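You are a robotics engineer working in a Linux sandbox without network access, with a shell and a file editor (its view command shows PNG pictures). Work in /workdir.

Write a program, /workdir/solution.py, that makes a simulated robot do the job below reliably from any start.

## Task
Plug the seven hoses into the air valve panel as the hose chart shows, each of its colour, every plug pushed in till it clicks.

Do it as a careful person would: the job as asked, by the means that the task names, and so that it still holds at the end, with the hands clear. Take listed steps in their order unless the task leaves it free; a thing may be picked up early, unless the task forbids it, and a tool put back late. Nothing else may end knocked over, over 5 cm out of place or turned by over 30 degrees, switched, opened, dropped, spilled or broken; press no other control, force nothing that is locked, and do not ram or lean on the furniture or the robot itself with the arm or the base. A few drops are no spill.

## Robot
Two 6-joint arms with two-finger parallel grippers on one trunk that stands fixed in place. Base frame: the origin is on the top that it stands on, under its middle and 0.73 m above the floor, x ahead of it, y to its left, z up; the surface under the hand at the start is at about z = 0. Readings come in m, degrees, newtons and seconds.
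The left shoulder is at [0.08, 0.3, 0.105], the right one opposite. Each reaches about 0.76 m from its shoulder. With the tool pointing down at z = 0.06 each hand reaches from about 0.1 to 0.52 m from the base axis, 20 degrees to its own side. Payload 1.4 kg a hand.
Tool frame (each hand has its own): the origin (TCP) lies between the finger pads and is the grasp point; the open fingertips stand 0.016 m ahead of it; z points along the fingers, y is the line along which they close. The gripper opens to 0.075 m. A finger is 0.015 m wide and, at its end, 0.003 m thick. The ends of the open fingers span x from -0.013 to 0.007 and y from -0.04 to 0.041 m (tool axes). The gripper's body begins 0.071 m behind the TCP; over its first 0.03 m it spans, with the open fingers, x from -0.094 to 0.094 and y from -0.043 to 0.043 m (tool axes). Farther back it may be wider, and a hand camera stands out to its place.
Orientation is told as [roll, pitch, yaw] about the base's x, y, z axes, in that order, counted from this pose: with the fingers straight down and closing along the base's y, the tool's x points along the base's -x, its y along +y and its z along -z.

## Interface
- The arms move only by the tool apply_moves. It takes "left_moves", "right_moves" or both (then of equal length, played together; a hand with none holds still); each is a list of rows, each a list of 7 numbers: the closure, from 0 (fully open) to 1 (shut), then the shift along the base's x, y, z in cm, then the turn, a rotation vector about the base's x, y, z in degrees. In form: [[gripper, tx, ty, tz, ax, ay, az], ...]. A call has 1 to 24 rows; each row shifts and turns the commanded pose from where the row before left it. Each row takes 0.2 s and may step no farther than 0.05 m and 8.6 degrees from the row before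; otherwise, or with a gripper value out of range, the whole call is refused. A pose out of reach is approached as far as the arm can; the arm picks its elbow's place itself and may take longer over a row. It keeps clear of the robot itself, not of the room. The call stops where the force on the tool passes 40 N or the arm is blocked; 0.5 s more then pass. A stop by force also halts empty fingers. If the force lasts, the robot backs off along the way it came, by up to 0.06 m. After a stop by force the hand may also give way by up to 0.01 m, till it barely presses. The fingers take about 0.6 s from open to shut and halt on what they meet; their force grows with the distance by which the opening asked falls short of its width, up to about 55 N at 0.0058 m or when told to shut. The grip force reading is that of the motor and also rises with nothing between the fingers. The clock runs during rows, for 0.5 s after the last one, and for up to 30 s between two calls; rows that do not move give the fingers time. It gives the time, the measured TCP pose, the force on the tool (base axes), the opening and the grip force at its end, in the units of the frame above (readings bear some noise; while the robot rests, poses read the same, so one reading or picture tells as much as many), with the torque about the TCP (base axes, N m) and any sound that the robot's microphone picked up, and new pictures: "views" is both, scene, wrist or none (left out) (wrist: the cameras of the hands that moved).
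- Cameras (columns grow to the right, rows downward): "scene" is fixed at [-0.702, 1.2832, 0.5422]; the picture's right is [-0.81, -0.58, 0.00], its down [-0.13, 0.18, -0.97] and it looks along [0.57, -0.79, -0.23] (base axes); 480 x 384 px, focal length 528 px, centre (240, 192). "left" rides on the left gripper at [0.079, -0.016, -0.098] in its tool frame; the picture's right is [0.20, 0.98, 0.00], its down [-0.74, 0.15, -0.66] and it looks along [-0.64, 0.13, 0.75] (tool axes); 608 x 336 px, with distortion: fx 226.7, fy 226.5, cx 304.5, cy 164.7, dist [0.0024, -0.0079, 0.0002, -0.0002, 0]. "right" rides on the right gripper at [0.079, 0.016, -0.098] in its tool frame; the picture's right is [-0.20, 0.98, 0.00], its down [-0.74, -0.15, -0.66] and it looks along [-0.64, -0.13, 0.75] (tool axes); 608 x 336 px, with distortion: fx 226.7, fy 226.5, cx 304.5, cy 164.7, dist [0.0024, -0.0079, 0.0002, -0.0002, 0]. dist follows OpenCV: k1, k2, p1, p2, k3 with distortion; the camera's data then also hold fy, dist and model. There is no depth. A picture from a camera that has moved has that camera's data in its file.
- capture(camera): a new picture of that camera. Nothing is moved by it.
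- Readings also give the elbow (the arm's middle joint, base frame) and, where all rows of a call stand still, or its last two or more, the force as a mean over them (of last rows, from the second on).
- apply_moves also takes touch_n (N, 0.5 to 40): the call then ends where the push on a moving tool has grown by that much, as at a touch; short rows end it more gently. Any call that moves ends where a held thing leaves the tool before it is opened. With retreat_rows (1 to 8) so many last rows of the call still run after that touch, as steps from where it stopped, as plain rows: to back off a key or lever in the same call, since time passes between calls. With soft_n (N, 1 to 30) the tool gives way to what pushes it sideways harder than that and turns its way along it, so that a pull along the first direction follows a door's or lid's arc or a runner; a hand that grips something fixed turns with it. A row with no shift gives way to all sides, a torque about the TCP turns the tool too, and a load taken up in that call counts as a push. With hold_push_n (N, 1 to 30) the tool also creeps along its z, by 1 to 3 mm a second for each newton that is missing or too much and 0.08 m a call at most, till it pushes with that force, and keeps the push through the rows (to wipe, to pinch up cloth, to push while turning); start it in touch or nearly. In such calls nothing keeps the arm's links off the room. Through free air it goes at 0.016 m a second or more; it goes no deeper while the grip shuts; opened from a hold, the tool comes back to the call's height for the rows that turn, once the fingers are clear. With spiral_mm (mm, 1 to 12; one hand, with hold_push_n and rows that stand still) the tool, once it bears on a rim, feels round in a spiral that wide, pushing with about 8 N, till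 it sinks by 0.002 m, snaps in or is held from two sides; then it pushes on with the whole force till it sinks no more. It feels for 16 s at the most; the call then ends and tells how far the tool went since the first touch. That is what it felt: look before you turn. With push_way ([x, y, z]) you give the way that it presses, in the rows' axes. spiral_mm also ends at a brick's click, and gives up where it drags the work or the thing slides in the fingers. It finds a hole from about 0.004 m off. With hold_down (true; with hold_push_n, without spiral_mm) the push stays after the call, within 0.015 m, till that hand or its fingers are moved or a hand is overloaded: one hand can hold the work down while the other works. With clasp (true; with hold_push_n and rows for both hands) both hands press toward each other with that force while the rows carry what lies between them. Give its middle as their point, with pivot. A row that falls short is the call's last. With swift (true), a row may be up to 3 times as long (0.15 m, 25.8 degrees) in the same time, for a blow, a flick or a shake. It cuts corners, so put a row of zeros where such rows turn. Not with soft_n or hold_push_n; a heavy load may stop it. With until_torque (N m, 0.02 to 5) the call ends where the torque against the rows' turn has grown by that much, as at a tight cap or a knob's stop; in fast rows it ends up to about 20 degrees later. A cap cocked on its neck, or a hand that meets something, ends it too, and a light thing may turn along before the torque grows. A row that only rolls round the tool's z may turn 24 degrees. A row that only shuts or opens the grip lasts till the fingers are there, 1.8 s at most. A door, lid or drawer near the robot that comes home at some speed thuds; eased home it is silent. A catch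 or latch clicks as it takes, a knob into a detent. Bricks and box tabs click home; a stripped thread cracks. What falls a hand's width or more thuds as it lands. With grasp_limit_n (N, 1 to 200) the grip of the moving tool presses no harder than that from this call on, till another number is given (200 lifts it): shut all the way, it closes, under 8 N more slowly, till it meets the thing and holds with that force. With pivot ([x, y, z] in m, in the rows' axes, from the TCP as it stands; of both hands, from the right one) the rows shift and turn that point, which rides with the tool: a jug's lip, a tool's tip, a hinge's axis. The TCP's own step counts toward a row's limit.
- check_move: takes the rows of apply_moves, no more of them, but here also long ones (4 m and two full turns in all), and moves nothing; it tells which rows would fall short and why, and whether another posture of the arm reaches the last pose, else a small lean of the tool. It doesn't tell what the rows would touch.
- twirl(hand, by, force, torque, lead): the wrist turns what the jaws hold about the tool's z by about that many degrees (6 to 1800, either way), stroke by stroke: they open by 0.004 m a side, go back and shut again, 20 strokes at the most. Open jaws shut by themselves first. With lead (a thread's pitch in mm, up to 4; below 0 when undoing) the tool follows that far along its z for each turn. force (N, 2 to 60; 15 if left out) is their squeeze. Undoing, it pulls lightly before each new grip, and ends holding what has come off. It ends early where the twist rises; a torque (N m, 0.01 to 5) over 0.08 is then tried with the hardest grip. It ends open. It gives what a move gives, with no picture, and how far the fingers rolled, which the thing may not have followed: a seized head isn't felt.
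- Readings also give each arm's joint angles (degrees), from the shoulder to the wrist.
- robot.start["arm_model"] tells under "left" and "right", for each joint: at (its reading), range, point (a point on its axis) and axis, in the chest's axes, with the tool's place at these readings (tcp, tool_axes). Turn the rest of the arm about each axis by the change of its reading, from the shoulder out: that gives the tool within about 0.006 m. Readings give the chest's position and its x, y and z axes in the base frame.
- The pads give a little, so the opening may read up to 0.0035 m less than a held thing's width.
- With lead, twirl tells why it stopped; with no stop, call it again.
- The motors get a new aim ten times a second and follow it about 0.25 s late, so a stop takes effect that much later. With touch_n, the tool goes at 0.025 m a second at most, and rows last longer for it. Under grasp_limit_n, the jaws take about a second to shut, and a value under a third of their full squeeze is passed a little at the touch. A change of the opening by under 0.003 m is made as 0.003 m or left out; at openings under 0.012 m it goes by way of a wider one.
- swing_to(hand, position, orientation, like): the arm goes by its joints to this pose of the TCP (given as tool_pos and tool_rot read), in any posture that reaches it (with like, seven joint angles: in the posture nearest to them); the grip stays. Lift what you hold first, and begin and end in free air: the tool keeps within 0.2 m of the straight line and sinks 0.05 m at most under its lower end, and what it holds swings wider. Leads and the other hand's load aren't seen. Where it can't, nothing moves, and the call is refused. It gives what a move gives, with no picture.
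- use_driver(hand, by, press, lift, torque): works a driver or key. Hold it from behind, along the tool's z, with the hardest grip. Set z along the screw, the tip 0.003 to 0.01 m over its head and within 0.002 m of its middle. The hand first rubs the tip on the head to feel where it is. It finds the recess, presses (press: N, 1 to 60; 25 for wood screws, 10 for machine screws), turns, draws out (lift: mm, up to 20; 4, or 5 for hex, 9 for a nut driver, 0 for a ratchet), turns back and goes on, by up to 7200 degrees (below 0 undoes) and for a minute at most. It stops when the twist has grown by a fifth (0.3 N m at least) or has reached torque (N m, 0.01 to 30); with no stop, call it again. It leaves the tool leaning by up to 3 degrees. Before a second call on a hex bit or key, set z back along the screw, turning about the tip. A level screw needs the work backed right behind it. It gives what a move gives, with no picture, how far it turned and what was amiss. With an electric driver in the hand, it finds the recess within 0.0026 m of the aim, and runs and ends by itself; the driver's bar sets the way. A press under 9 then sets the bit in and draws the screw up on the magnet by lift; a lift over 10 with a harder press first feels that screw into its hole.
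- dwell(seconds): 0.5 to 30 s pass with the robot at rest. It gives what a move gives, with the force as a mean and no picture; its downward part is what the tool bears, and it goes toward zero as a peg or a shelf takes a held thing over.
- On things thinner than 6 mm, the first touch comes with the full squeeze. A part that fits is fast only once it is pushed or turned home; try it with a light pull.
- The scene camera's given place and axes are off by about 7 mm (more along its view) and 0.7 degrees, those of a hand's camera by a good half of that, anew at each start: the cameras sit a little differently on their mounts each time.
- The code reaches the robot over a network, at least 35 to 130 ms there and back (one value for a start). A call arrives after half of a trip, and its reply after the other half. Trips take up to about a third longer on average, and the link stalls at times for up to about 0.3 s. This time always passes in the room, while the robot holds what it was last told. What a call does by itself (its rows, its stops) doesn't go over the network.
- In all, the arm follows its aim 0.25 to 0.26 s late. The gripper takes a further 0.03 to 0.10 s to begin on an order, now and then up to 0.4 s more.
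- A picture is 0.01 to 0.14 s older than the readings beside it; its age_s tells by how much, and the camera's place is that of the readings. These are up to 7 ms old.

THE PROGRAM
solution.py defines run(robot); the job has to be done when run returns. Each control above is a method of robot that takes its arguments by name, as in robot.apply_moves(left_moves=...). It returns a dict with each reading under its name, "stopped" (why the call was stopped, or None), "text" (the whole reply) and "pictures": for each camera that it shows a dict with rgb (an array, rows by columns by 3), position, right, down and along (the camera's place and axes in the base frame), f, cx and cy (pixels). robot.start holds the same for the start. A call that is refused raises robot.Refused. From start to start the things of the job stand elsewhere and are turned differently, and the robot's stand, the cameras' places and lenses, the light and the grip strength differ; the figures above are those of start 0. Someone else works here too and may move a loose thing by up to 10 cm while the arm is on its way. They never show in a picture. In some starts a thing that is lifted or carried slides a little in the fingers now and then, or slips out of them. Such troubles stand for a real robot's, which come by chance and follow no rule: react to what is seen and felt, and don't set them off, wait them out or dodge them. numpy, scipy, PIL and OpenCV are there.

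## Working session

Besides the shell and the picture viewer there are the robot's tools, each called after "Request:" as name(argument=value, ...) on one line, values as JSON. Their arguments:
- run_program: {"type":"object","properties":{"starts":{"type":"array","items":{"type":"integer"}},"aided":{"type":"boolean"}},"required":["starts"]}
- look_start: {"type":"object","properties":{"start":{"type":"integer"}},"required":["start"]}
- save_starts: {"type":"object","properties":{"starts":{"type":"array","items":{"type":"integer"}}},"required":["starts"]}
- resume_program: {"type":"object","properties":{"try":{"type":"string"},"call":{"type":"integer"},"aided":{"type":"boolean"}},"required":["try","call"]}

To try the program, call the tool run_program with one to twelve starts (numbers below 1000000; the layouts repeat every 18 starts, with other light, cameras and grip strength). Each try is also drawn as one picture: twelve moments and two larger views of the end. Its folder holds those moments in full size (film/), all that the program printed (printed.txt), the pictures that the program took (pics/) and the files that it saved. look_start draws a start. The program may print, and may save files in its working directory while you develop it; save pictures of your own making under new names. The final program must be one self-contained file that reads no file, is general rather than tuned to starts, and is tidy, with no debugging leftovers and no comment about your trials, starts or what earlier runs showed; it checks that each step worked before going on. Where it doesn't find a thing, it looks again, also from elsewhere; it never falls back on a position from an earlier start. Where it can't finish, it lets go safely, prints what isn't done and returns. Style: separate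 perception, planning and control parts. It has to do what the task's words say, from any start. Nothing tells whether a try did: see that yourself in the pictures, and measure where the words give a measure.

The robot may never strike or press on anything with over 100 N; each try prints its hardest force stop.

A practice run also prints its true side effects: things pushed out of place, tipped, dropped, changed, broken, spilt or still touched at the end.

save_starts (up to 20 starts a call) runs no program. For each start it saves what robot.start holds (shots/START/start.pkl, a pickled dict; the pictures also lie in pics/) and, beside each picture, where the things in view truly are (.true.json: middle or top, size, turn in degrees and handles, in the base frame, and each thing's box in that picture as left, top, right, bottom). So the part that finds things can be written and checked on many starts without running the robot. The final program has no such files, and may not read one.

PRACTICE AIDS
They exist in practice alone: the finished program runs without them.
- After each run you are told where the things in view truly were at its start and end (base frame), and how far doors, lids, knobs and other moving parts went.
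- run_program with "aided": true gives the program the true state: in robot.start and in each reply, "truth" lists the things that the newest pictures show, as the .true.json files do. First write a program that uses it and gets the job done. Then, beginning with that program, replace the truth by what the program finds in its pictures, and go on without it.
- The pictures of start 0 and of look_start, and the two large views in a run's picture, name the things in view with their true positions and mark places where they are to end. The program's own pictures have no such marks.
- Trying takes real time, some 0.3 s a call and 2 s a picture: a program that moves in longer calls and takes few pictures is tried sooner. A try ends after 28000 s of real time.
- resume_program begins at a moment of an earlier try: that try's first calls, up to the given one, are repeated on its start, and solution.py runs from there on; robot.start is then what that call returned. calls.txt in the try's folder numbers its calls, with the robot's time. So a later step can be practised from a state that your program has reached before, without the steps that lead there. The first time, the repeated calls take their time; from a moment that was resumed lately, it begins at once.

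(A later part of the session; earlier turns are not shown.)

```bash
cd /workdir; cat src/g_arm.py; cat dev/trace.py; cat dev/mk.sh dev/s2.sh dev/lg.sh dev/ed.py
```

```text
# ======================================================================================
# Control
# ======================================================================================

class Trouble(Exception):
    """A step has not worked out."""


class Stuck(Trouble):
    """Another try at the same step would fare no better."""


def read_pose(reply, side):
    R = Rotation.from_euler("xyz", reply[side + "_tool_rot"], degrees=True).as_matrix()
    return Pose(np.array(reply[side + "_tool_pos"]), R @ np.diag([-1.0, 1.0, -1.0]))


def line(start, end, step=0.03, angle=0.11):
    """Poses on the straight way to the end, without the start."""
    twist = start.twist_to(end)
    count = max(1, math.ceil(np.linalg.norm(twist[:3]) / step), math.ceil(np.linalg.norm(twist[3:]) / angle))
    return [start.moved(twist * k / count) for k in range(1, count + 1)]


class Arm:
    """Moves one tool to true poses; each joint is led by as much as its friction holds it back."""

    FRICTION = np.array([0.39, 0.88, 0.92, 0.72, 0.53, 0.54])
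    STIFFNESS = np.radians([80.0, 80.0, 80.0, 10.0, 10.0, 10.0])
    SHOULDER = np.eye(6)[1]

    def __init__(self, robot, side, calibration):
        self.robot, self.side, self.calibration = robot, side, calibration
        self.kinematics = calibration.kinematics[side]
        self.lead, self.load, self.closure = np.zeros(6), np.zeros(6), 0.0
        self.clicks = self.pops = 0
        self._read(robot.start)
        self.goal = self.q

    def _read(self, reply):
        self.reply = reply
        self.q = self.kinematics.inverse(read_pose(reply, self.side))
        self.width = reply[self.side + "_grip_width"]
        self.force = np.array(reply[self.side + "_contact_force"])
        self.clicks += "snap" in reply["text"] or "click" in reply["text"]
        self.pops += "pop" in reply["text"]
        self.calibration.arm_moved(self.side, self.q)

    @property
    def tool(self):
        return self.calibration.tool(self.side, self.q)

    def _rows(self, path, loads, eagerness):
        """Rows that lead the joints along a path, with the aim and the lead that they end on."""
        rows, lead, last = [], self.lead, self.goal
        aim = self.kinematics.forward(last + lead + self.load)
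        for q, load in zip(path, loads):
            lead = np.clip(lead + eagerness * (q - last), -self.FRICTION, self.FRICTION)
            last = q
            for pose in line(aim, self.kinematics.forward(q + lead + load), 0.048, 0.145):
                twist = aim.twist_to(pose)
                rows.append([self.closure, *(twist[:3] * 100), *np.degrees(twist[3:])])
                aim = pose
        return rows, lead

    def load_for(self, q, point, force):
        """How far the joints' aims must lie ahead for the tool to press with a force at a point."""
        _, at, axes = self.kinematics.chain(q)
        return np.cross(axes, point - at) @ force / self.STIFFNESS

    def send(self, rows, **options):
        moves = {self.side + "_moves": [[float(v) for v in row] for row in rows]}
        try:
            self._read(self.robot.apply_moves(**moves, **options))
        except self.robot.Refused as refusal:
            raise Trouble(f"a move was refused: {refusal}") from refusal
        return self.reply

    def still(self, count=1):
        return [[self.closure, 0, 0, 0, 0, 0, 0]] * count

    def follow(self, path, loads=None, rest=2, touching=False, eagerness=8, **options):
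        """Runs through joint readings; returns why it was stopped, or None.

        In free air it starts from where the arm is; in touch, from where it was last aimed.
        """
        if not touching:
            self.goal = self.q
        loads = [np.zeros(6)] * len(path) if loads is None else loads
        rows, self.lead = self._rows(path, loads, eagerness)
        rows += self.still(rest)
        self.goal, self.load = path[-1], loads[-1]
        for first in range(0, len(rows), 24):
            stopped = self.send(rows[first:first + 24], **options)["stopped"]
            if stopped:
                self.goal, self.load = self.q, np.zeros(6)
                if "now the measured one" in stopped:
                    self.lead = np.zeros(6)
                return stopped
        return None

    def dip_way(self, point):
        """How a point of the tool moves for each degree that the shoulder alone lowers it."""
        _, at, axes = self.kinematics.chain(self.q)
        return np.cross(axes[1], point - at[1]) * math.pi / 180

    def dip(self, point, depth, force, touching=False):
        """Lowers a point by the shoulder alone, with the other joints at ease, so that it keeps its way."""
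        start = self.goal if touching else self.q
        step = self.SHOULDER * (depth / -self.dip_way(point)[2] + self.load_for(self.q, point, -force * UP))
        self.follow([start + step * share for share in (0.2, 0.5, 1)], [(self.SHOULDER - 1) * self.lead] * 3,
                    rest=1, touching=touching, eagerness=1e4)

    def rise(self, point, height):
        """Ends a dip and lifts the point by this much."""
        shoulder = self.q + height / self.dip_way(point)[2]
        self.follow([np.where(self.SHOULDER, shoulder, self.goal)], [self.load], rest=1, touching=True, eagerness=1e4)

    def nudge(self, point, twist):
        """Shifts and turns a point a little before a dip, with as few joints reversing as can be."""
        _, at, axes = self.kinematics.chain(self.q)
        weights, way = np.diag([1, 1, 0.35, 0.02, 0.02, 0.005]), self.dip_way(point)
        weights[:2, 2] = -way[:2] / way[2]
        effect = math.pi / 180 * weights @ np.vstack([np.cross(axes, point - at).T, axes.T])
        doubt, options = (effect ** 2).sum(0), []
        for used in grid(*[(0, 1)] * 6):
            step = np.linalg.solve((effect * used).T @ (effect * used) + np.diag(0.06 * doubt),
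                                   (effect * used).T @ weights @ twist)
            turning = np.abs(np.sign(step) - self.lead / self.FRICTION) * used
            options.append((((effect @ step - weights @ twist) ** 2).sum()
                            + doubt @ (0.06 * step ** 2 + 0.01 * turning ** 2 + 0.015 * used), step * used))
        step = min(options, key=lambda option: option[0])[1]
        self.follow([self.q + step], [-self.lead * (step == 0)], rest=1, eagerness=1e4)

    def grip(self, opening, force=200):
        self.closure = 1 - opening / FULL_OPENING
        self.send(self.still(), grasp_limit_n=force)

    def picture(self):
        """What the hand's camera shows past the gripper, posed in the tool frame."""
        view = View(self.robot.capture(camera=self.side)["pictures"][self.side]).at(self.calibration.mount(self.side))
        return view.cut_off(gripper_horizon(view, self.side, self.width))


# ---------------- dev harness ----------------
import pickle, time, traceback, os, sys, types
np.set_printoptions(suppress=True, precision=1, linewidth=220)
SPY=None; T0=time.time(); DEPTH=[0]; D=math.degrees
def log(*a):
    with open('dev.txt','a') as f: print('[%d]'%(SPY.n if SPY else 0)+' '*DEPTH[0],*a,file=f)
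class Spy:
    def __init__(s,robot,n0=0):
        s.r=robot; s.start=robot.start; s.Refused=robot.Refused; s.n=n0; s.truth=[]; s.t=0; s.pics=0; s.last=None
    def __getattr__(s,name):
        if name.startswith('__'): raise AttributeError(name)
        f=getattr(s.r,name)
        def g(**k):
            try: r=f(**k)
            except s.Refused as e: log('REFUSED',e); raise
            s.n+=1; s.t=r.get('time_s',s.t)
            if name=='capture': s.truth=r.get('truth',[]); s.pics+=1; cv2.imwrite('p%04d_%s.jpg'%(s.n,k['camera']),r["pictures"][k["camera"]]['rgb'][...,2::-1],[1,92])
            if r.get('stopped'): log('STOP',r['stopped'][:70])
            for l in r['text'].split('\n'):
                if not l.startswith(('left_','right_','time_s','chest','stopped','left joints','right joints')) and 'stops so far' not in l and name!='capture' and l.strip(): log('>',l[:200])
            return r
        return g
    def __reduce__(s): return (dict,())
def hs(h): return 'none' if h is None else 'p%s phi %.0f along %.1f'%(h.p*1000,D(hold_angle(h)),hold_place(h)*1000)
def ps(p): return 'none' if p is None else '%s %s ax%s sc %.2f'%(p.colour,(p.pose.p*1000).round(),(p.axis*10),p.score)
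def near_truth(colour,x):
    P=[t for t in SPY.truth if t['name']==colour+' hose plug']
    if not P: return None
    return min(P,key=lambda t:np.linalg.norm(np.array(t['centre'])-x))
def ts(colour,pose):
    x=pose.apply(UP*0.0031); t=near_truth(colour,x)
    return '' if t is None else '| truth d%s tilt %s (est %.0f)'%(((np.array(t['centre'])-x)*1000).round(),t['tilt'],D(math.acos(min(1,abs(pose.R[2,2])))))
def wrap(owner,name,before=None,after=None):
    f=owner[name] if isinstance(owner,dict) else getattr(owner,name)
    def g(*a,**k):
        if before: log(name,before(*a,**k))
        DEPTH[0]+=1; t=time.time()
        try: r=f(*a,**k)
        except Trouble as e:
            if not hasattr(e,'said'): e.said=1; log('TROUBLE',name,e)
            raise
        finally: DEPTH[0]-=1
        if after: log(name,'->',after(r,*a,**k),'(%.1fs)'%(time.time()-t) if time.time()-t>1.5 else '')
        return r
    if isinstance(owner,dict): owner[name]=g
    else: setattr(owner,name,g)
def tl(T): return '%s h %.0f lean %.0f'%((T.p*1000).round(),D(math.atan2(-T.R[0,1],T.R[1,1])),D(math.acos(min(1,-T.R[2,2]))))
def tipof(h,i): return ((h.arm.tool@h.held).apply(UP*STEM_END)-h.world.mouth(i.socket))*1000
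def save_ck(job,*a):
    JOB[0]=job; vp={s:h.viewpoints for s,h in job.hands.items()}
    for h in job.hands.values(): h.viewpoints=None; h.arm.reply=None
    pickle.dump(job,open('ck_%d.pkl'%SPY.n,'wb'))
    if not os.path.exists('lens.pkl'): pickle.dump({s:v.lens for s,v in vp.items()},open('lens.pkl','wb'))
    for s,h in job.hands.items(): h.viewpoints=vp[s]
    return '==== %s sim %.0f real %.0f pics %d'%(a,SPY.t,time.time()-T0,SPY.pics)
G=globals()
_fhp=fit_held_plug
def fit_held_plug(view,colour,expected,miss):
    h=JOB[0].hands[JOB[0].active]; v=copy.copy(view); v.grey=v.colours=None; v.horizon=v.horizon>0
    with open('held.pkl','ab') as f: pickle.dump((SPY.n,h.side,v,colour,expected,h.arm.tool,SPY.truth,h.arm.width),f)
    r=_fhp(view,colour,expected,miss)
    if not r[1] and abs(hold_angle(expected)-1.45)<0.5: log('UNCLEAR',hs(r[0]))
    return r
JOB=[None]
wrap(Job,'plug_in',save_ck)
wrap(Job,'find_panel',None,lambda r,j:'%d views %s'%(len(r),j.calibration.state[:3]*1000))
wrap(Job,'survey',None,lambda r,j,*a,**k:'%s dot %s'%([len(j.world.loose(c)) for c in COLOURS],j.world.dot is not None))
wrap(Job,'scan',None,lambda r,j,c,*a,**k:ps(r)+(ts(c,r.pose) if r else ''))
wrap(G,'find_plugs',None,lambda r,v,*a:'%d views: '%len(v)+'; '.join(ps(p) for p in r))
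wrap(Hand,'take',lambda h,g,t:'%s %s | %s | tool %s'%(g.side,ps(g.plug),hs(g.held),tl(g.tool)),lambda r,h,*a:'%s w %.1f'%(hs(h.held),h.arm.width*1000))
wrap(Hand,'unplug',lambda h,g,n,t:'%s from %d | %s | tool %s'%(g.side,n,hs(g.held),tl(g.tool)),lambda r,h,*a:'%s w %.1f'%(hs(h.held),h.arm.width*1000))
wrap(Job,'inspect',lambda j:'',lambda r,j:sorted(j.world.seated))
wrap(G,'plug_share',None,lambda r,v,c,p:'%s %s %s'%(c,(p.p*1000).round(),r))
_hrun=Hand.run
def _hr(h,path,**o):
    try: _hrun(h,path,**o)
    except Trouble:
        log('HELD UP q',h.arm.q,'goal',path[-1],'from',path[0],len(path),repr(h.arm.reply['text'][:900])); raise
Hand.run=_hr
wrap(Hand,'find_again',None,lambda r,h,g,drop=0:'%s %s drop %.1f err %s %s'%(r,ps(g.plug),drop*1000,(g.tool.p-h.arm.tool.p)*1000,ts(g.plug.colour,g.plug.pose)))
wrap(Hand,'measure_held',None,lambda r,h,*a:'%s w %.1f %s'%(hs(h.held),h.arm.width*1000,ts(h.grasp.plug.colour,h.arm.tool@h.held)))
wrap(Hand,'stand_up',lambda h,s,t:'%s sense %d slope %.0f end %.0f'%((s.spot[:2]*1000).round(),s.sense,D(s.slope),D(s.angle)))
wrap(Hand,'insert',lambda h,i,t:'%d %s land %s'%(i.socket,tl(i.tool(h.world,h.held)),None if i.landing is None else (i.landing*1000).round()),lambda r,*a:r)
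def tl2(h): return np.degrees((h.arm.tool@h.held).R[:2,2])
INS=[None]
_ins=Hand.insert
def _i2(h,i,t): INS[0]=i; return _ins(h,i,t)
Hand.insert=_i2
wrap(Hand,'press',None,lambda r,h,e,s,*a:'%s tip %s tilt %s F %s w %.1f'%(s[-1][:2],tipof(h,INS[0]),tl2(h),h.arm.force,h.arm.width*1000))
NN=[0]
_nd=Arm.nudge
def _n2(a,p,t):
    NN[0]+=1; q,l,T=a.q,a.lead,a.tool; _nd(a,p,t)
    with open('nudge.pkl','ab') as f: pickle.dump((SPY.n,a.side,q,l,a.goal,a.lead,a.q,t,a.tool.apply(T.local(p))-p),f)
Arm.nudge=_n2
def _dp(h,*d):
    a=tipof(h,INS[0]); r=_dip(h,*d); log('dip after %d nudges from %s to %s tilt %s F %s'%(NN[0],a,tipof(h,INS[0]),tl2(h),h.arm.force)); NN[0]=0; return r
_dip=Hand.dip; Hand.dip=_dp
def _sp(r,h):
    d=h.arm.tool.twist_to(r[1]); x=h.held.apply(UP*STEM_END)
    with open('flex.pkl','ab') as f: pickle.dump((h.side,h.arm.q,h.arm.tool,r[1],x,h.arm.force,h.arm.goal,h.arm.load,h.arm.lead),f)
    return 'flex %s rot %s F %s'%((r[1].apply(x)-h.tip)*1000,np.degrees(d[3:]),h.arm.force)
wrap(Hand,'see_pressed',None,_sp)
_look=Hand.look
def look(h):
    x=np.array([0,0,0.045]); a=h.arm.tool.apply(x); v=_look(h); d=(h.arm.tool.apply(x)-a)*1000
    if h.held is not None: log('look moved',d)
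    return v
Hand.look=look
wrap(Hand,'put_down',lambda h,T,t:'none' if T is None else tl(T))
wrap(Hand,'travel',None,lambda r,h,T,*a,**k:'%s %s F %s'%(h.side,tl(T),h.arm.force))
for n in ('run','glide','joints'): wrap(Hand,n)
_run=run
def run(robot):
    global SPY
    m=types.ModuleType('<run_path>'); m.__dict__.update(globals()); sys.modules['<run_path>']=m
    SPY=Spy(robot,RESUME[1] if RESUME else 0)
    try:
        if not RESUME: _run(SPY)
        else:
            job=pickle.load(open('/workdir/runs/%s/ck_%d.pkl'%RESUME,'rb')); job.robot=SPY
            lens=pickle.load(open('/workdir/runs/%s/lens.pkl'%RESUME[0],'rb'))
            for s,h in job.hands.items(): h.arm.__dict__.setdefault('pops',0); h.arm.robot=SPY; h.viewpoints=Viewpoints(job.world,s,lens[s])
            job.prepare=lambda:None
            del job.prepare; Job.prepare=lambda j:None
            job.run(); job.finish()
    except Stop: log('stopped by harness')
    except Exception: log(traceback.format_exc()); print(traceback.format_exc()[-400:])
    log('END sim %.0f real %.0f pics %d'%(SPY.t,time.time()-T0,SPY.pics))
class Stop(BaseException): pass
COUNT=[0]
_plug_in=Job.plug_in
def _limited(*a):
    COUNT[0]+=1
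    if COUNT[0]>LIMIT: save_ck(a[0]); raise Stop
    return _plug_in(*a)
Job.plug_in=_limited
#!/bin/bash
# mk.sh LIMIT [run call] : build solution.py with the tracer
cd /workdir; cat src/*.py dev/trace.py > solution.py
if [ -n "$2" ]; then echo "LIMIT=$1; RESUME=('$2',$3)" >> solution.py; else echo "LIMIT=$1; RESUME=None" >> solution.py; fi
python3 -c "import ast;ast.parse(open('/workdir/solution.py').read())"; python3 -m pyflakes src/../solution.py 2>/dev/null | grep undefined
exit 0
#!/bin/bash
# very short log
grep -E "plug_in =|TROUBLE|STOP|REFUSED|Error|scan ->| take [lr]| unplug [lr]|stand_up| insert [0-9]|pop|thud|inspect ->|END" /workdir/runs/$1/dev.txt | grep -v "STOP.*changed by as" | awk -v f=${2:-0} '{n=substr($1,2)+0; if(n>=f)print}' | sed -E "s/plug_in ==== \(Hose\(colour='(.)[a-z]*', sockets=\(([0-9]+), ([0-9]+)\)\), ([A-Za-z0-9]+), [0-9.]+\) sim ([0-9]+).*/\n== \1\2-\3 t\5/; s/ \| p\[[^]]*\]//; s/ +/ /g; s/\| tool.*lean/L/; s/along -11.0//; s/\| truth.*\(est [0-9]+\)//; s/\([0-9.]+s\)//; s/ (red|blue|yellow)//; s/stand_up/su/; s/sense //; s/slope //; s/ end /\>/; s/insert/ins/; s/land None//; s/TROUBLE [a-z_]+/!!/; s/\. / /g; s/\.\]/]/g; s/(take [lr])[a-z]+ \[[^]]*\] ax\[[^]]*\] sc [0-9.]+/\1/; s/(ins [0-9]+) \[[^]]*\]/\1/; s/lean/L/; s/\[ /[/g" | cut -c1-90 | tr '\n' ' ' | sed 's/ *\[\([0-9]*\)\] *== /\n[\1] == /g' | sed -E 's/ \[[0-9]+\] (take|scan|su|ins|!!|>|STOP|unplug)/; \1/g' | head -${3:-200}; echo
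#!/bin/bash
# lg.sh run [from] [n]
grep -v -e "travel ->" -e "look moved" -e "changed by as much" -e "the force on the tool chan" /workdir/runs/$1/dev.txt | awk -v f=${2:-0} '{n=substr($1,2)+0; if(n>=f)print}' | cut -c1-${W:-175} | head -${3:-200}
def sub(p,*pairs):
    s=open(p).read()
    for a,b in zip(pairs[::2],pairs[1::2]):
        assert s.count(a)==1,(p,a,s.count(a)); s=s.replace(a,b)
    open(p,'w').write(s)
def between(p,a,b,new):
    s=open(p).read(); i=s.index(a); j=s.index(b,i) if b else len(s); open(p,'w').write(s[:i]+new+s[j:])
A,B,C,Dd,E_,F,G,H,I=['/workdir/src/'+n+'.py' for n in 'a_model b_geometry c_track d_plug e_world f_plan g_arm h_hand i_job'.split()]
```

```bash
cd /workdir; cp -r src dev/src_033; for s in 36 46; do echo "#### $s"; dev/s2.sh 033_start$s; done; ls runs/033_start36 | grep -v '^p[0-9]' | head -40
```

```text
#### 36

[10] == r12-14 t22; take l phi 170  L 10; su [-3 162] 1 25>80; ins 1 h -105 L 10 land [201 104 10]; ins 1 h -149 L 5 land [201 104 10]
[46] == r12-14 t96; scan -> [176 95 11] ax[-9.2 2.6 -3.1] sc 0.97 ; take r phi 160  L 3; su [-105 -60] 1 25>80; ins 12 h -0 L 10
[87] == r12-14 t172; unplug right from 1 phi 90 along -5.0 L 0; > heard: pop; ins 14 h 120 L 0 ; !! the plug has slipped out
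[105] == r12-14 t214; scan -> [426 -221 22] ax[8.7 -1.8 -4.5] sc 0.67 ; take r phi 150  L 33; !! the plug has moved
[125] == r12-14 t254; scan -> [424 -220 24] ax[8.4 -1.7 -5.1] sc 0.91 ; take r phi 150  L 18; !! the plug keeps moving away
[148] == r12-14 t288; unplug right from 12 phi 80 along -5.0 L 10; > heard: pop; ins 6 h -15 L 10 land [186 -133 10]
[191] == r12-14 t361; scan -> [234 -221 9] ax[-5 -8.6 -1 ] sc 0.88 ; !! no plug can be reached
[197] == r12-14 t376; unplug right from 6 phi 70 along -5.0 L 20; > heard: pop; ins 6 h 60 L 20 land [247 -358 10]
[224] == r12-14 t432; scan -> [272 -292 10] ax[-9.6 -2.5 -1.2] sc 0.78 ; take r phi -10  L 17; su [20 -162] -1 25>70; ins 12 h -63 L 16
[266] == r12-14 t503; unplug right from 6 phi 100 along -5.0 L 10; > heard: pop; ins 14 h -60 L 10 ; ins 14 h -58 L 7
[296] == r11-13 t545; take l phi 170  L 10; su [-3 162] 1 25>70; su [94 144] 1 70>60; ins 13 h -95 L 18 land [460 209 10]
[348] == r11-13 t628; scan -> [569 146 4] ax[9.7 0.7 -2.5] sc 0.82 ; take l phi 150  L 19; !! the left arm was held up
[357] == r11-13 t651; scan -> [572 148 2] ax[9.6 0.7 -2.5] sc 0.94 ; take l phi 140  L 25; su [-27 162] 1 40>70; ins 11 h -104 L 26
[398] == y5-10 t713; take l phi 170  L 11; su [-3 162] 1 25>80; ins 5 h -108 L 11 land [158 113 10]
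[429] == y5-10 t764; scan -> [261 108 8] ax[-8.6 -5 -0.3] sc 0.92 ; take r phi -10  L 15; su [-50 162] -1 25>80; su [-105 -12] 1 70>80; su [-50 162] -1 55>80; ins 10 h 124 L 14
[481] == y7-8 t864; take r phi 0  L 5; su [20 -162] -1 25>80; ins 7 h -41 L 10 land [180 -103 10]
[515] == y7-8 t927; scan -> [243 -60 27] ax[-6.9 5.7 -4.5] sc 0.96 ; take r phi 160  L 22; su [-74 -162] 1 40>80; ins 8 h -16 L 32
[567] == b2-9 t1008; take r phi 0  L 4; su [-97 162] -1 25>80; ins 2 h 64 L 10 land [194 9 10]
[603] == b2-9 t1067; scan -> [242 7 26] ax[-1.3 2.5 -9.6] sc 0.94 ; take r phi 100 along -5.0 L 11; !! the plug keeps moving away
[628] == b2-9 t1104; scan -> [244 -18 26] ax[-0.1 0.5 -10 ] sc 0.95 ; take l phi 100  L 10; su [-105 -36] 1 55>70; ins 9 h 3 L 23 ; STOP stopped in row 8 (left hand): the force on the tool passed its limit a
[683] == b1-4 t1193; take r phi 170  L 10; su [-97 -162] 1 25>80; ins 1 h 121 L 18 land [195 51 10]
[716] == b1-4 t1255; scan -> [249 -69 35] ax[0.2 1.2 -9.9] sc 0.81 ; take r phi 110  L 18; su [-105 108] 1 70>80; ins 4 h 150 L 3 ; !! the right arm was held up
[749] == b1-4 t1326; scan -> [235 -51 25] ax[3.3 -3.6 -8.7] sc 0.95 ; take r phi 90 along -5.0 L 29; !! the plug has moved
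[763] == b1-4 t1354; scan -> [238 -44 18] ax[2.2 7.7 -5.9] sc 0.89 ; take r phi 150  L 32; su [-105 131] 1 25>80; su [-105 131] 1 55>80; ins 4 h -15 L 2
[813] == b3-6 t1438; take r phi 170  L 10; su [-50 -162] 1 25>80; ins 6 h 108 L 11 land [268 -323 10]
[845] == b3-6 t1494; scan -> [364 -255 25] ax[-2.7 -3.2 -9.1] sc 0.78 ; take r phi 130  L 19; su [-105 -108] 1 55>80; ins 3 h 79 L 15 ; inspect -> [1, 2, 3, 4, 5, 6, 7, 8, 9, 10, 11, 12, 13, 14]  [904] END sim 1609 real 4489 pics 210 
#### 46

[14] == r12-14 t29; take r phi 0  L 6; su [94 144] -1 25>80; ins 3 h 62 L 15 land [165 -202 10]
[52] == r12-14 t94; scan -> [225 -117 7] ax[-1 10 -0.1] sc 0.97 ; take r phi 170  L 15; su [-105 12] 1 25>80; ins 12 h -58 L 20
[92] == r12-14 t165; unplug right from 3 phi 100 along -5.0 L 10; > heard: pop; ins 14 h -90 L 10
[118] == r11-13 t200; take r phi -10  L 31; !! the fingers did not get down to the plug
[131] == r11-13 t225; scan -> none ; take r phi -10  L 31; !! the fingers did not get down to the plug
[202] == r11-13 t335; scan -> none ; take r phi -10  L 34; !! the fingers did not get down to the plug
[272] == r11-13 t439; scan -> [617 -62 15] ax[-8.7 0.3 4.9] sc 0.56 ; take r phi -10  L 33; !! the fingers did not get down to the plug
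[334] == r11-13 t528; scan -> none ; take r phi -10  L 28; !! the fingers did not get down to the plug
[396] == r11-13 t626; scan -> none ; take r phi -10  L 33; !! the fingers did not get down to the plug
[466] == r11-13 t731; scan -> none ; take r phi -10  L 32; !! the fingers did not get down to the plug
[512] == r11-13 t817; scan -> none ; take r phi -10  L 28; !! the fingers did not get down to the plug
[562] == r11-13 t906; scan -> none ; take r phi -10  L 30; !! the fingers did not get down to the plug
[625] == y5-10 t1008; take r phi 0  L 1; su [20 162] -1 25>80; ins 5 h 104 L 28 land [215 16 10]
[663] == y5-10 t1063; scan -> [225 -31 8] ax[-9.9 1.1 -0.1] sc 0.90 ; take r phi 0  L 5; su [-97 162] -1 25>80; ins 10 h 59 L 24
[698] == y7-8 t1122; take r phi 0  L 2; su [20 -162] -1 25>80; ins 7 h -59 L 26 land [372 -638 10]; STOP stopped in row 8 (right hand): the force on the tool passed its limit
[731] == y7-8 t1175; scan -> [329 -601 8] ax[-7.7 -6.4 0.2] sc 0.90 ; take r phi 170  L 11; su [-105 -36] 1 25>80; ins 8 h 79 L 3
[769] == b2-9 t1242; take r phi 0  L 2; su [-97 162] -1 25>80; ins 2 h 74 L 26 land [192 -189 10]
[806] == b2-9 t1299; scan -> [241 -219 26] ax[0.7 1.1 -9.9] sc 0.86 ; take r phi 100  L 6; ins 9 h 120 L 12
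[848] == b1-4 t1360; take r phi 0  L 1; su [-27 162] -1 25>80; ins 4 h -32 L 30 land [267 -35 10]
[882] == b1-4 t1424; scan -> [333 -88 17] ax[-6.1 6.2 -5 ] sc 0.86 ; take r phi 160  L 19; su [-105 108] 1 25>90; ins 1 h 104 L 8
[918] == b3-6 t1485; take r phi 0  L 2; su [-74 -162] -1 25>80; ins 6 h -75 L 24 land [265 -521 10]
[971] == b3-6 t1564; scan -> [359 -456 25] ax[-4.4 -1.5 -8.9] sc 0.69 ; take r phi 130  L 19; su [-105 -108] 1 70>90; su [-105 -108] 1 70>90; ins 3 h 93 L 15 ; STOP stopped in row 8 (right hand): the force on the tool passed its limit ; inspect -> [1, 2, 3, 4, 5, 6, 7, 8, 9, 10, 12, 14]
[1031] == r11-13 t1671; take r phi -10  L 25; !! the fingers did not get down to the plug
[1046] == r11-13 t1689; scan -> none ; take r phi -20  L 26; !! the plug could not be brought upright
[1114] == r11-13 t1804; take r phi 10  L 11; su [80 144] -1 25>80; ins 13 h 93 L 9 land [376 -11 10]
[1172] == r11-13 t1880; scan -> [562 -31 4] ax[9.7 2.2 -0.7] sc 0.86 ; take r phi 150  L 26; !! the plug could not be brought upright
[1200] == r11-13 t1939; scan -> [441 45 11] ax[4.1 9.1 0.1] sc 0.88 ; take r phi 170  L 12; !! the right arm was held up
[1224] == r11-13 t1979; scan -> [445 42 11] ax[4.8 8.8 -0.5] sc 1.00 ; take l phi 0  L 6; !! the plug could not be brought upright
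[1244] == r11-13 t2020; unplug right from 13 phi 80 along -5.0 L 10; > heard: pop; ins 13 h -60 L 10 land [376 -11 10]
[1280] == r11-13 t2075; scan -> [507 14 6] ax[7.6 6.5 0.5] sc 0.92 ; take r phi 160  L 23; !! the plug could not be brought upright
[1298] == r11-13 t2109; scan -> [410 33 10] ax[-4.9 8.7 -0.6] sc 0.92 ; take r phi 10  L 7; su [80 144] -1 40>90; ins 11 h 106 L 16 ; inspect -> [1, 2, 3, 4, 5, 6, 7, 8, 9, 10, 11, 12, 13, 14]  [1341] END sim 2185 real 5079 pics 405 
calls.txt
ck_10.pkl
ck_105.pkl
ck_125.pkl
ck_148.pkl
ck_191.pkl
ck_197.pkl
ck_224.pkl
ck_266.pkl
ck_296.pkl
ck_348.pkl
ck_357.pkl
ck_398.pkl
ck_429.pkl
ck_46.pkl
ck_481.pkl
ck_515.pkl
ck_567.pkl
ck_603.pkl
ck_628.pkl
ck_683.pkl
ck_716.pkl
ck_749.pkl
ck_763.pkl
ck_813.pkl
ck_845.pkl
ck_87.pkl
dev.txt
film
film.png
flex.pkl
held.pkl
lens.pkl
nudge.pkl
pics
printed.txt
solution.py
```

```bash
cd /workdir; for s in 38 52; do echo "#### $s"; dev/s2.sh 033_start$s | cut -c1-420; done; cat dev/lib.py
```

```text
#### 38

[12] == r12-14 t26; take l phi 170  L 10; su [20 162] 1 25>80; ins 5 h -103 L 11 land [376 321 10]
[43] == r12-14 t84; scan -> [368 202 10] ax[-9.2 3 -2.6] sc 0.74 ; !! no plug can be reached
[49] == r12-14 t95; unplug left from 5 phi 80 along -5.0 L 10; > heard: pop; ins 5 h 30 L 10 land [377 321 10]
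[72] == r12-14 t140; scan -> [398 211 10] ax[0.1 9.5 -3.2] sc 0.94 ; take l phi 170  L 9; su [80 144] 1 25>80; !! the plug does not sit well in the fingers
[101] == r12-14 t199; scan -> [449 202 1] ax[9.9 1.5 0.2] sc 0.77 ; take l phi 180  L 9; !! the fingers did not get down to the plug
[112] == r12-14 t216; scan -> [448 204 8] ax[9.9 1.5 0.1] sc 0.79 ; take l phi 170  L 20; su [-74 162] 1 25>70; STOP stopped in row 18 (left hand): the held thing left the tool; the comma; !! the left arm was held up
[134] == r12-14 t262; unplug left from 5 phi 80 along -5.0 L 10; > heard: pop; ins 2 h 45 L 10 land [143 101 10]; !! no free way for the left hand
[153] == r12-14 t310; take r phi 160  L 20; su [-105 -60] 1 40>70; ins 1 h 30 L 20 land [168 -56 10]; !! the plug did not click in socket 1
[225] == r12-14 t432; !! no free way for the right hand
[231] == r12-14 t440; scan -> [123 -73 23] ax[6.7 7.1 -2.3] sc 0.72 ; take r phi 150  L 19; su [-105 -131] 1 40>90; ins 6 h 46 L 2 land [188 -33 10]; !! the plug did not click in socket 6
[293] == r12-14 t544; take l phi 160  L 20; su [-105 60] 1 40>70; STOP stopped in row 23 (left hand): the held thing left the tool; the comma; !! the left arm was held up
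[316] == r11-13 t599; take l phi 0  L 10; su [80 144] -1 25>80; ins 13 h 57 L 7 land [377 288 10]
[350] == r11-13 t650; scan -> [442 207 9] ax[-8.6 4.3 -2.7] sc 0.81 ; take l phi 0  L 22; su [20 162] -1 25>80; ins 11 h 43 L 25
[406] == y5-10 t736; take l phi 170  L 10; su [-3 162] 1 25>80; ins 5 h -110 L 11 land [316 372 10]
[443] == y5-10 t794; scan -> [459 373 8] ax[5.3 8.5 0.1] sc 0.68 ; take l phi 170  L 11; su [-105 12] 1 25>80; su [-105 12] 1 70>70; ins 10 h 3 L 16
[492] == y7-8 t868; take r phi 170  L 10; su [20 -162] 1 25>80; ins 7 h 79 L 10 land [180 -3 10]; !! no free way for the right hand
[515] == y7-8 t914; take r phi 170  L 10; !! the plug is no longer where it was
[521] == y7-8 t924; scan -> none ; take r phi 170  L 13; su [-3 -162] 1 25>80; ins 7 h 48 L 10 land [434 -333 10]
[609] == y7-8 t1069; scan -> [405 -201 1] ax[9.1 -4.2 -0.1] sc 0.88 ; take r phi 180  L 3; su [-105 -36] 1 25>70; ins 8 h 165 L 14 ; !! the plug did not click in socket 8
[671] == y7-8 t1165; scan -> [155 -112 15] ax[-9.4 -1 -3.4] sc 0.82 ; take l phi 150  L 10; su [-105 -12] 1 40>90; ins 8 h 74 L 6 ; !! the plug did not click in socket 8
[724] == y7-8 t1270; scan -> [221 -75 9] ax[9.8 -1.2 1.4] sc 0.91 ; take l phi 10  L 18; su [-27 -162] -1 40>60; su [-27 -162] -1 70>60; su [-27 -162] -1 70>60; ins 8 h 30 L 47
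[793] == b2-9 t1380; take r phi 170  L 10; su [-97 -162] 1 25>80; ins 2 h 107 L 16 land [162 52 10]; !! no free way for the right hand
[816] == b2-9 t1427; take r phi 170  L 9; su [-105 -60] 1 25>80; ins 2 h 63 L 12 land [175 82 10]
[852] == b2-9 t1487; scan -> [219 55 16] ax[2.2 8.4 -5.1] sc 0.70 ; take r phi 150  L 9; su [-105 -60] 1 40>90; ins 9 h 149 L 1
[893] == b1-4 t1554; take r phi 160  L 21; su [-50 -162] 1 25>80; su [-74 -162] 1 55>80; su [-74 -162] 1 55>80; su [-74 -162] 1 55>80; su [-74 -162] 1 55>80; su [-74 -162] 1 55>80; !! the plug could not be brought upright
[948] == b1-4 t1651; take r phi 160  L 20; su [-105 60] 1 25>80; ins 1 h 92 L 11 land [162 29 10]
[982] == b1-4 t1707; scan -> [235 27 21] ax[-6.4 3.1 -7 ] sc 0.77 ; take r phi 130  L 11; !! the plug keeps moving away
[1004] == b1-4 t1743; scan -> [235 25 24] ax[-8.1 1.9 -5.5] sc 0.92 ; take l phi 170  L 35; su [-105 108] 1 25>80; ins 4 h 45 L 10 ; su [-105 131] 1 70>70; ins 4 h 32 L 7
[1054] == b3-6 t1842; take r phi 170  L 10; !! the plug is no longer where it was
[1060] == b3-6 t1858; scan -> none ; take l phi 160  L 20; su [-105 -108] 1 25>80; ins 3 h -50 L 13 land [175 40 10]; !! no free way for the left hand
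[1119] == b3-6 t1966; take l phi 10  L 10; !! no free way for the left hand
[1121] == b3-6 t1967; !! no free way for the left hand
[1123] == b3-6 t1972; !! no free way for the left hand
[1125] == b3-6 t1974; !! no free way for the left hand
[1127] == b3-6 t1976; !! no free way for the left hand
[1129] == b3-6 t1978; !! no free way for the left hand
[1131] == b3-6 t1979; !! no free way for the left hand; inspect -> [1, 2, 4, 5, 7, 8, 9, 10, 11, 13]
[1135] == r12-14 t1984; !! no plug can be reached
[1135] == r12-14 t1984; !! no plug can be reached
[1135] == r12-14 t1984; !! no plug can be reached
[1135] == r12-14 t1984; !! no plug can be reached
[1135] == r12-14 t1984; !! no plug can be reached
[1135] == r12-14 t1984; !! no plug can be reached
[1135] == r12-14 t1984; !! no plug can be reached
[1135] == r12-14 t1984; !! no plug can be reached
[1135] == r12-14 t1984; !! no plug can be reached
[1135] == b3-6 t1984; take l phi 170  L 11; su [-105 -60] 1 25>80; ins 3 h -46 L 13 land [175 40 10]; STOP stopped in row 8 (left hand): the force on the tool passed its limit a
[1176] == b3-6 t2067; scan -> [237 22 22] ax[-6.1 -2.5 -7.5] sc 0.92 ; take l phi 150  L 22; su [-105 -108] 1 25>70; ins 6 h 1 L 27 ; inspect -> [1, 2, 3, 4, 5, 6, 7, 8, 9, 10, 11, 13]
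[1225] == r12-14 t2141 numpy.exceptions.AxisError: axis 1 is out of bounds for array of dimension 1 [1225] END sim 2141 real 5933 pics 303 
#### 52

[13] == r12-14 t28; take l phi 0  L 2; su [20 162] -1 25>80; ins 5 h 102 L 21 land [206 521 10]
[46] == r12-14 t89; scan -> none ; !! the other plug of the hose in socket 5 was not found
[66] == r12-14 t133; unplug left from 5 phi 80 along -5.0 L 10; > heard: pop; ins 5 h 60 L 10 land [206 520 10]
[91] == r12-14 t180; scan -> [468 526 9] ax[-1.5 -9.9 -0.7] sc 0.91 ; take l phi 10  L 12; su [109 144] -1 25>80; ins 12 h 70 L 5 ; STOP stopped in row 8 (left hand): the force on the tool passed its limit a
[134] == r12-14 t243; unplug left from 5 phi 90 along -5.0 L 0; > heard: pop; ins 14 h 90 L 0 ; STOP stopped in row 8 (left hand): the force on the tool passed its limit a
[212] == r11-13 t329; take l phi 180  L 11; su [-105 -36] 1 25>80; su [-105 131] 1 70>80; su [94 144] 1 70>80; ins 13 h -90 L 10 land [408 560 10]; !! the left arm was held up
[251] == r11-13 t404; take l phi 170  L 15; !! the fingers did not close on the plug's body
[269] == r11-13 t425; scan -> [372 324 24] ax[-4.8 7.5 -4.6] sc 0.94 ; take l phi 20  L 21; su [94 144] -1 25>80; !! the plug has slipped out
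[335] == r11-13 t515; scan -> [364 441 16] ax[5.8 -8 -1.6] sc 0.67 ; take l phi 170  L 5; su [94 144] 1 25>90; ins 13 h -20 L 3 land [449 554 10]; !! the left arm was held up; !! the left arm was held up
[406] == r11-13 t618; take l phi 170  L 18; su [94 144] 1 25>90; ins 13 h 30 L 0 land [290 512 10]; !! the left arm was held up; !! the left arm was held up
[435] == r11-13 t672; take l phi 170  L 19; !! the plug is no longer where it was
[445] == r11-13 t689; !! no plug can be reached
[458] == r11-13 t706; !! no plug can be reached
[458] == r11-13 t706; !! no plug can be reached
[458] == y5-10 t706; take l phi 0  L 4; su [20 162] -1 25>80; ins 5 h 87 L 28 land [321 628 10]
[490] == y5-10 t760; scan -> [247 610 10] ax[-7.1 7.1 -0.2] sc 0.72 ; take l phi 0  L 2; su [-97 162] -1 25>80; ins 10 h -20 L 11 ; STOP stopped in row 8 (left hand): the force on the tool passed its limit a
[531] == y7-8 t826; take l phi 0  L 1; su [-27 -162] -1 25>80; ins 7 h -118 L 27 land [102 134 10]; STOP stopped in row 12 (left hand): the force on the tool passed its limit
[571] == y7-8 t889; scan -> [273 84 9] ax[-10 0.2 0.3] sc 0.72 ; !! no plug can be reached
[578] == y7-8 t909; unplug left from 7 phi 80 along -5.0 L 10; > heard: pop; ins 7 h -45 L 10 land [327 -92 10]; STOP stopped in row 8 (left hand): the force on the tool passed its limit a
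[605] == y7-8 t953; scan -> [217 53 9] ax[-9 -4.3 -0.8] sc 0.74 ; take l phi 170  L 6; su [-105 -60] 1 25>80; ins 8 h 45 L 10 ; su [-105 -36] 1 55>80; ins 8 h -0 L 10 ; ins 8 h 25 L 8
[664] == b2-9 t1071; take l phi 0  L 3; su [-74 -162] -1 25>80; ins 2 h -77 L 23 land [143 178 10]
[696] == b2-9 t1126; scan -> [193 191 16] ax[-8.7 -1.7 -4.6] sc 0.98 ; take l phi 160  L 17; su [-105 -60] 1 25>80; ins 9 h 71 L 13
[742] == b1-4 t1205; take l phi 0  L 0; su [-74 162] -1 25>80; ins 4 h 74 L 25 land [214 511 10]
[774] == b1-4 t1257; scan -> [238 452 26] ax[-1.7 -1.5 -9.7] sc 0.58 ; take l phi 100 along -5.0 L 15; !! the fingers did not close on the plug's body
[789] == b1-4 t1287; scan -> [228 466 32] ax[-5.5 -2.6 -7.9] sc 0.55 ; take l phi 20  L 34; su [-97 162] -1 40>80; ins 1 h 60 L 2
[832] == b3-6 t1349; take l phi 0  L 3; !! the plug is no longer where it was
[837] == b3-6 t1362; take l phi 0  L 3; su [94 144] -1 25>80; ins 6 h 32 L 30 land [157 132 10]
[875] == b3-6 t1424; scan -> [310 199 95] ax[8.4 3.3 4.2] sc 0.89 ; take l phi 170  L 35; su [-105 -131] 1 25>80; su [-105 -131] 1 70>80; su [-105 -131] 1 70>80; ins 3 h 75 L 10 ; inspect -> [1, 2, 3, 4, 5, 6, 7, 8, 9, 10, 12, 14]
[937] == r11-13 t1526; !! no plug can be reached
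[937] == r11-13 t1526; !! no plug can be reached
[937] == r11-13 t1526; !! no plug can be reached
[937] == r11-13 t1526; !! no plug can be reached
[937] == r11-13 t1526; !! no plug can be reached
[937] == r11-13 t1526; !! no plug can be reached
[937] == r11-13 t1526; !! no plug can be reached
[937] == r11-13 t1526; !! no plug can be reached
[937] == r11-13 t1526; !! no plug can be reached; inspect -> [1, 2, 3, 4, 5, 6, 7, 8, 9, 10, 12, 14]
[941] == r11-13 t1542; !! no plug can be reached
[941] == r11-13 t1542; !! no plug can be reached
[941] == r11-13 t1542; !! no plug can be reached
[941] == r11-13 t1542; !! no plug can be reached
[941] == r11-13 t1542; !! no plug can be reached
[941] == r11-13 t1542; !! no plug can be reached
[941] == r11-13 t1542; !! no plug can be reached
[941] == r11-13 t1542; !! no plug can be reached
[941] == r11-13 t1542; !! no plug can be reached; inspect -> [1, 2, 3, 4, 5, 6, 7, 8, 9, 10, 12, 14]  [947] END sim 1563 real 4355 pics 251 
import pickle,glob,sys,time,json
exec(''.join(open(f).read() for f in sorted(glob.glob('/workdir/src/[a-z]_*.py'))))
np.set_printoptions(suppress=True,precision=2,linewidth=170)
def rq(r,h): return np.delete(np.array(r[h+'_joint angles']),2)
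def rpose(r,h): return Pose(np.array(r[h+'_tool_pos']),Rotation.from_euler('xyz',r[h+'_tool_rot'],degrees=True).as_matrix()@np.diag([-1.,1,-1]))
import types
_m=types.ModuleType('<run_path>'); _m.__dict__.update(globals()); sys.modules['<run_path>']=_m
def loadck(p): return pickle.load(open('/workdir/runs/'+p,'rb'))
def calls(run): return {c[0]:c for c in pickle.load(open(f'/workdir/runs/{run}/calls.pkl','rb'))}
def zoom(view,centre,half,sc,marks=(),flip=True):
    "crop around a 3D point; marks = list of (points3d, bgr)"
    c=np.rint(view.project(centre)).astype(int); hw,hh=(half,half) if np.isscalar(half) else half
    M=np.array([[sc,0,-(c[0]-hw)*sc+(sc-1)/2],[0,sc,-(c[1]-hh)*sc+(sc-1)/2]],float)
    im=cv2.warpAffine(np.ascontiguousarray(view.rgb[...,::-1]),M,(int(2*hw*sc),int(2*hh*sc)),flags=cv2.INTER_CUBIC)
    for pts,col in marks:
        for p in view.project(np.atleast_2d(pts)):
            q=M@np.r_[p,1]; cv2.circle(im,(int(round(q[0])),int(round(q[1]))),1,col,-1)
    return im[::-1,::-1].copy() if flip else im
def plugpts(view,P):
    pts=plug_outline(view,P)[0]
    ring=np.array([heading(a) for a in np.arange(12)*np.pi/6])*STEM_RADIUS+UP*STEM_END
    return P.apply(np.vstack([pts,ring]))
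def held_at(p,phi):
    a=np.array([math.cos(phi),0,math.sin(phi)]); y=np.array([0,1.,0]); return Pose(np.array(p,float),np.column_stack([np.cross(y,a),y,a]))
def survey(s):
    st,o=pickle.load(open(glob.glob(f'/workdir/runs/0[12][019]_start{s}/survey.pkl')[0],'rb'))
    kin={h:Kinematics(h,st['arm_model'][h],st['chest position']) for h in SIDES}
    mounts={h:read_pose(st,h).inverse()@View(st['pictures'][h]).pose for h in SIDES}
    cal=Calibration(kin,mounts)
    for h in SIDES: assert cal.see_fingers(h,View(st['pictures'][h]),0.075)
    V=[];T={}
    for h,q,w,pic,tr in o:
        v=View(pic); v=v.cut_off(gripper_horizon(v.at(cal.mount(h)),h,w)); V.append((h,q,v))
        for t in tr: T[(t['name'],tuple(np.round(t['centre'],2)))]=t
    return st,cal,V,list(T.values())
def calibrated(s):
    st,cal,V,T=survey(s); cal.state,cal.covariance,cal.last_q=pickle.load(open('/workdir/dev/cals.pkl','rb'))[s]
    W=[]
    for h,q,v in V:
        cal.arm_moved(h,q); cal.see_panel(h,q,v,()); W.append(v.at(cal.camera(h,q)))
    return st,cal,W,T
def loadall(f):
    out=[]
    with open(f,'rb') as h:
        while True:
            try: out.append(pickle.load(h))
            except EOFError: return out
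def revive(v):
    w=View(dict(rgb=v.rgb,right=v.pose.R[:,0],down=v.pose.R[:,1],along=v.pose.R[:,2],position=v.pose.p,f=v.focal[0],fy=v.focal[1],cx=v.centre[0],cy=v.centre[1],dist=v.dist))
    return w.cut_off(np.where(v.horizon,np.inf,0)) if v.horizon.dtype==bool else w.cut_off(v.horizon)
```

```bash
cd /workdir; W=200 dev/lg.sh 033_start38 153 22; echo; W=200 dev/lg.sh 033_start38 231 16; echo;  W=200 dev/lg.sh 033_start38 893 18; cat dev/st1.py
```

```text
[153] plug_in ==== (Hose(colour='red', sockets=(12, 14)), None, 2.0) sim 310 real 797 pics 39
[155]  survey -> [3, 6, 8] dot True (5.4s)
[156]  take right red [147. 105.   7.] ax[-4.8  8.8  0. ] sc 0.86 | p[-9.8  0.  14.3] phi 160 along -11.0 | tool [153.  93.  17.] h 118 lean 20
[159]   find_again -> True red [143. 125.   6.] ax[-2.8  9.6  0. ] sc 0.86 drop 0.0 err [ -5.8  16.9 -42.1] | truth d[ -1. -18.   6.] tilt 67 (est 90) (1.7s)
[162]   find_again -> True red [152. 128.   6.] ax[-6.3  7.7 -0.1] sc 0.86 drop 6.4 err [10.4  5.6 -7.2] | truth d[ -4. -15.   5.] tilt 86 (est 90) (1.7s)
[166]   find_again -> True red [151. 122.   6.] ax[-6.7  7.4 -0. ] sc 0.86 drop 9.2 err [ -1.6  -6.1 -10.1] | truth d[-7. -8.  5.] tilt 89 (est 90) (2.7s)
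[170]   find_again -> True red [147. 127.   6.] ax[-6.6  7.5  0.1] sc 0.86 drop 6.3 err [-2.9  7.3 -7.3] | truth d[ -1. -14.   6.] tilt 90 (est 90) (2.0s)
[174]   find_again -> True red [150. 128.   6.] ax[-6.5  7.6  0.2] sc 0.86 drop 8.9 err [  3.2  -1.  -10.1] | truth d[ -3. -13.   7.] tilt 95 (est 89) (1.9s)
[176]  take -> p[-5.8 -0.  14.3] phi 160 along -7.2 w 12.0 (85.6s)
[176]  stand_up [-105.  -60.] sense 1 slope 40 end 70
[179]   measure_held -> p[-0.2  0.  12.3] phi 160 along -1.2 w 12.0  
[185]    UNCLEAR p[-0.1 -2.2 18.6] phi 94 along -8.1
[185]   measure_held -> p[ 1.4  0.  13. ] phi 70 along -2.7 w 11.9  
[185]  insert 1 [281.  60.  64.] h 30 lean 20 land [168. -56.  10.]
[188]    UNCLEAR p[ 0.2 -2.9 20. ] phi 89 along -9.6
[188]   measure_held -> p[ 1.4  0.  13. ] phi 70 along -2.7 w 11.9 | truth d[1. 0. 6.] tilt 94 (est 0) 
[191]   dip after 2 nudges from [-2.   6.2  6.6] to [-3.8  4.8 -6.8] tilt [-1.6 -2. ] F [0.8 0.2 0.4]
[193]    UNCLEAR p[ 1.8 -2.  14.7] phi 73 along -4.3
[193]   measure_held -> p[ 1.4  0.  13. ] phi 70 along -2.7 w 11.9 | truth d[1. 1. 6.] tilt 93 (est 1) 
[196]   dip after 2 nudges from [ 2.1 -3.3  6.8] to [ 0.3 -4.9 -6.4] tilt [-0.8 -4.2] F [-0.7 -0.4 -0.2]
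[198]    UNCLEAR p[ 1.8 -2.2 14.6] phi 70 along -4.3
[198]   measure_held -> p[ 1.8 -2.2 14.6] phi 70 along -4.3 w 11.9 | truth d[-1.  3.  7.] tilt 93 (est 2) 

[231]    TROUBLE travel no free way for the right hand
[231] plug_in ==== (Hose(colour='red', sockets=(12, 14)), None, 2.8000000000000003) sim 440 real 1184 pics 57
[239]  survey -> [2, 6, 8] dot True (19.6s)
[243]   find_plugs -> 2 views: red [123. -73.  22.] ax[ 6.7  7.  -2.4] sc 0.76; red [147. -75.   9.] ax[ 6.5 -7.5 -1.1] sc 0.64 (1.7s)
[245]   find_plugs -> 3 views: red [123. -73.  23.] ax[ 6.7  7.1 -2.3] sc 0.72; red [123. -73.  23.] ax[ 6.8  7.  -2.2] sc 0.66 
[245]  scan -> red [123. -73.  23.] ax[ 6.7  7.1 -2.3] sc 0.72| truth d[-2.  1. -1.] tilt 77 (est 77) (20.5s)
[245]  take right red [123. -73.  23.] ax[ 6.7  7.1 -2.3] sc 0.72 | p[-9.  0. 16.] phi 150 along -11.0 | tool [115. -84.  35.] h 44 lean 19
[247]   find_again -> True red [123. -73.  23.] ax[ 6.8  6.9 -2.3] sc 0.72 drop 0.0 err [ -5.3   0.4 -48. ] | truth d[-2.  0. -1.] tilt 77 (est 77) (1.7s)
[249]   find_again -> True red [122. -78.  22.] ax[ 5.9  8.  -0.4] sc 0.72 drop 0.0 err [ 1.1 -6.8 -2.2] | truth d[ 1.  1. -2.] tilt 87 (est 88) (1.7s)
[251]   find_again -> True red [126. -79.  22.] ax[ 6.9  7.  -1.8] sc 0.72 drop 0.0 err [2.9 0.4 0.7] | truth d[-3. -4. -1.] tilt 92 (est 80) (2.5s)
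[253]  take -> p[-9.1 -0.  17. ] phi 143 along -11.6 w 11.8 (40.9s)
[253]  stand_up [-105. -131.] sense 1 slope 40 end 90
[255]   measure_held -> p[-2.7  0.  12.2] phi 143 along -3.6 w 11.8  
[261]   measure_held -> p[ 1.  -1.1 24.6] phi 88 along -14.1 w 11.8  
[261]  insert 6 [ 330. -114.   76.] h 46 lean 2 land [188. -33.  10.]
[265]   measure_held -> p[ 1.1 -1.1 24.5] phi 87 along -14.0 w 11.8 | truth d[-4. -2.  6.] tilt 2 (est 1) 

[893]  insert -> True (102.7s)
[893] plug_in ==== (Hose(colour='blue', sockets=(1, 4)), None, 0.0) sim 1554 real 4317 pics 215
[893]  take right blue [ 318. -271.    6.] ax[ 0.1 10.   0.1] sc 0.93 | p[-9.8  0.  14.3] phi 160 along -11.0 | tool [ 318. -285.   16.] h 90 lean 21
[895]   find_again -> True blue [ 309. -254.    6.] ax[ 0.2 10.   0.1] sc 0.93 drop 0.0 err [ -9.7  15.9 -41.2] | truth d[ 0. -2. -0.] tilt 90 (est 89) 
[898]   find_again -> True blue [ 310. -253.    6.] ax[ 0.2 10.   0.3] sc 0.93 drop -0.1 err [ 0.6  0.8 -1.7] | truth d[-1. -3. -1.] tilt 90 (est 89) 
[900]  take -> p[-10.3  -0.   16.4] phi 161 along -12.1 w 11.9 (34.4s)
[900]  stand_up [ -50. -162.] sense 1 slope 25 end 80
[902]   measure_held -> p[-5.4  0.  21.4] phi 126 along -12.3 w 11.9 | truth d[1. 5. 7.] tilt 64 (est 31) 
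[902]  stand_up [ -74. -162.] sense 1 slope 55 end 80
[904]   measure_held -> p[-4.2  0.  19.7] phi 126 along -10.3 w 11.9 | truth d[-0.  6.  6.] tilt 68 (est 35) 
[910]    UNCLEAR p[-3.5  0.  21.6] phi 114 along -11.8
[910]   measure_held -> p[-3.5  0.  21.6] phi 114 along -11.8 w 11.8 | truth d[ 0.  3. 10.] tilt 83 (est 39) 
[910]  stand_up [ -74. -162.] sense 1 slope 55 end 80
[912]   measure_held -> p[-3.9  0.  22.6] phi 114 along -12.8 w 11.8 | truth d[ 0.  3. 10.] tilt 78 (est 35) 
[918]    UNCLEAR p[-4.7  0.  23.4] phi 114 along -13.9
[918]   measure_held -> p[-4.7  0.  23.4] phi 114 along -13.9 w 11.8 | truth d[-0.  2. 11.] tilt 81 (est 37) 
[918]  stand_up [ -74. -162.] sense 1 slope 55 end 80
[920]   measure_held -> p[-4.7  0.  23.4] phi 114 along -13.9 w 11.8 | truth d[ 0.  2. 11.] tilt 79 (est 35) 
import re,sys,glob
for run in sys.argv[1:]:
    L=open(f'/workdir/runs/{run}/dev.txt').read().split('\n'); print(run)
    out=[]
    for i,l in enumerate(L):
        if re.search(r'stand_up \[',l):
            n=l.split()[0]; head=re.sub(r'\s+',' ',l.split('stand_up')[1]).replace('sense ','').replace('slope ','').replace(' end ','>').replace('.','')
            ms=[]
            for m in L[i+1:i+16]:
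                if re.search(r'\] +(stand_up \[|insert \d|put_down|plug_in =)',m): break
                g=re.search(r'measure_held -> p\[([^]]*)\] phi (-?\d+) along (\S+) w (\S+)(?:.*truth d\[([^]]*)\] tilt (\d+) \(est (\d+)\))?',m)
                if g:
                    d=g[5] and [int(float(x)) for x in g[5].split()]
                    ms.append('%s/%s w%s%s'%(g[2],g[3],g[4],' d%s t%s/%s'%(','.join(map(str,d)),g[6],g[7]) if d and max(map(abs,d))<20 else ''))
                if 'TROUBLE' in m or 'left the tool' in m: ms.append('!!'+m.split()[-1])
            print(' ',n,head,'|',' -> '.join(ms))
```

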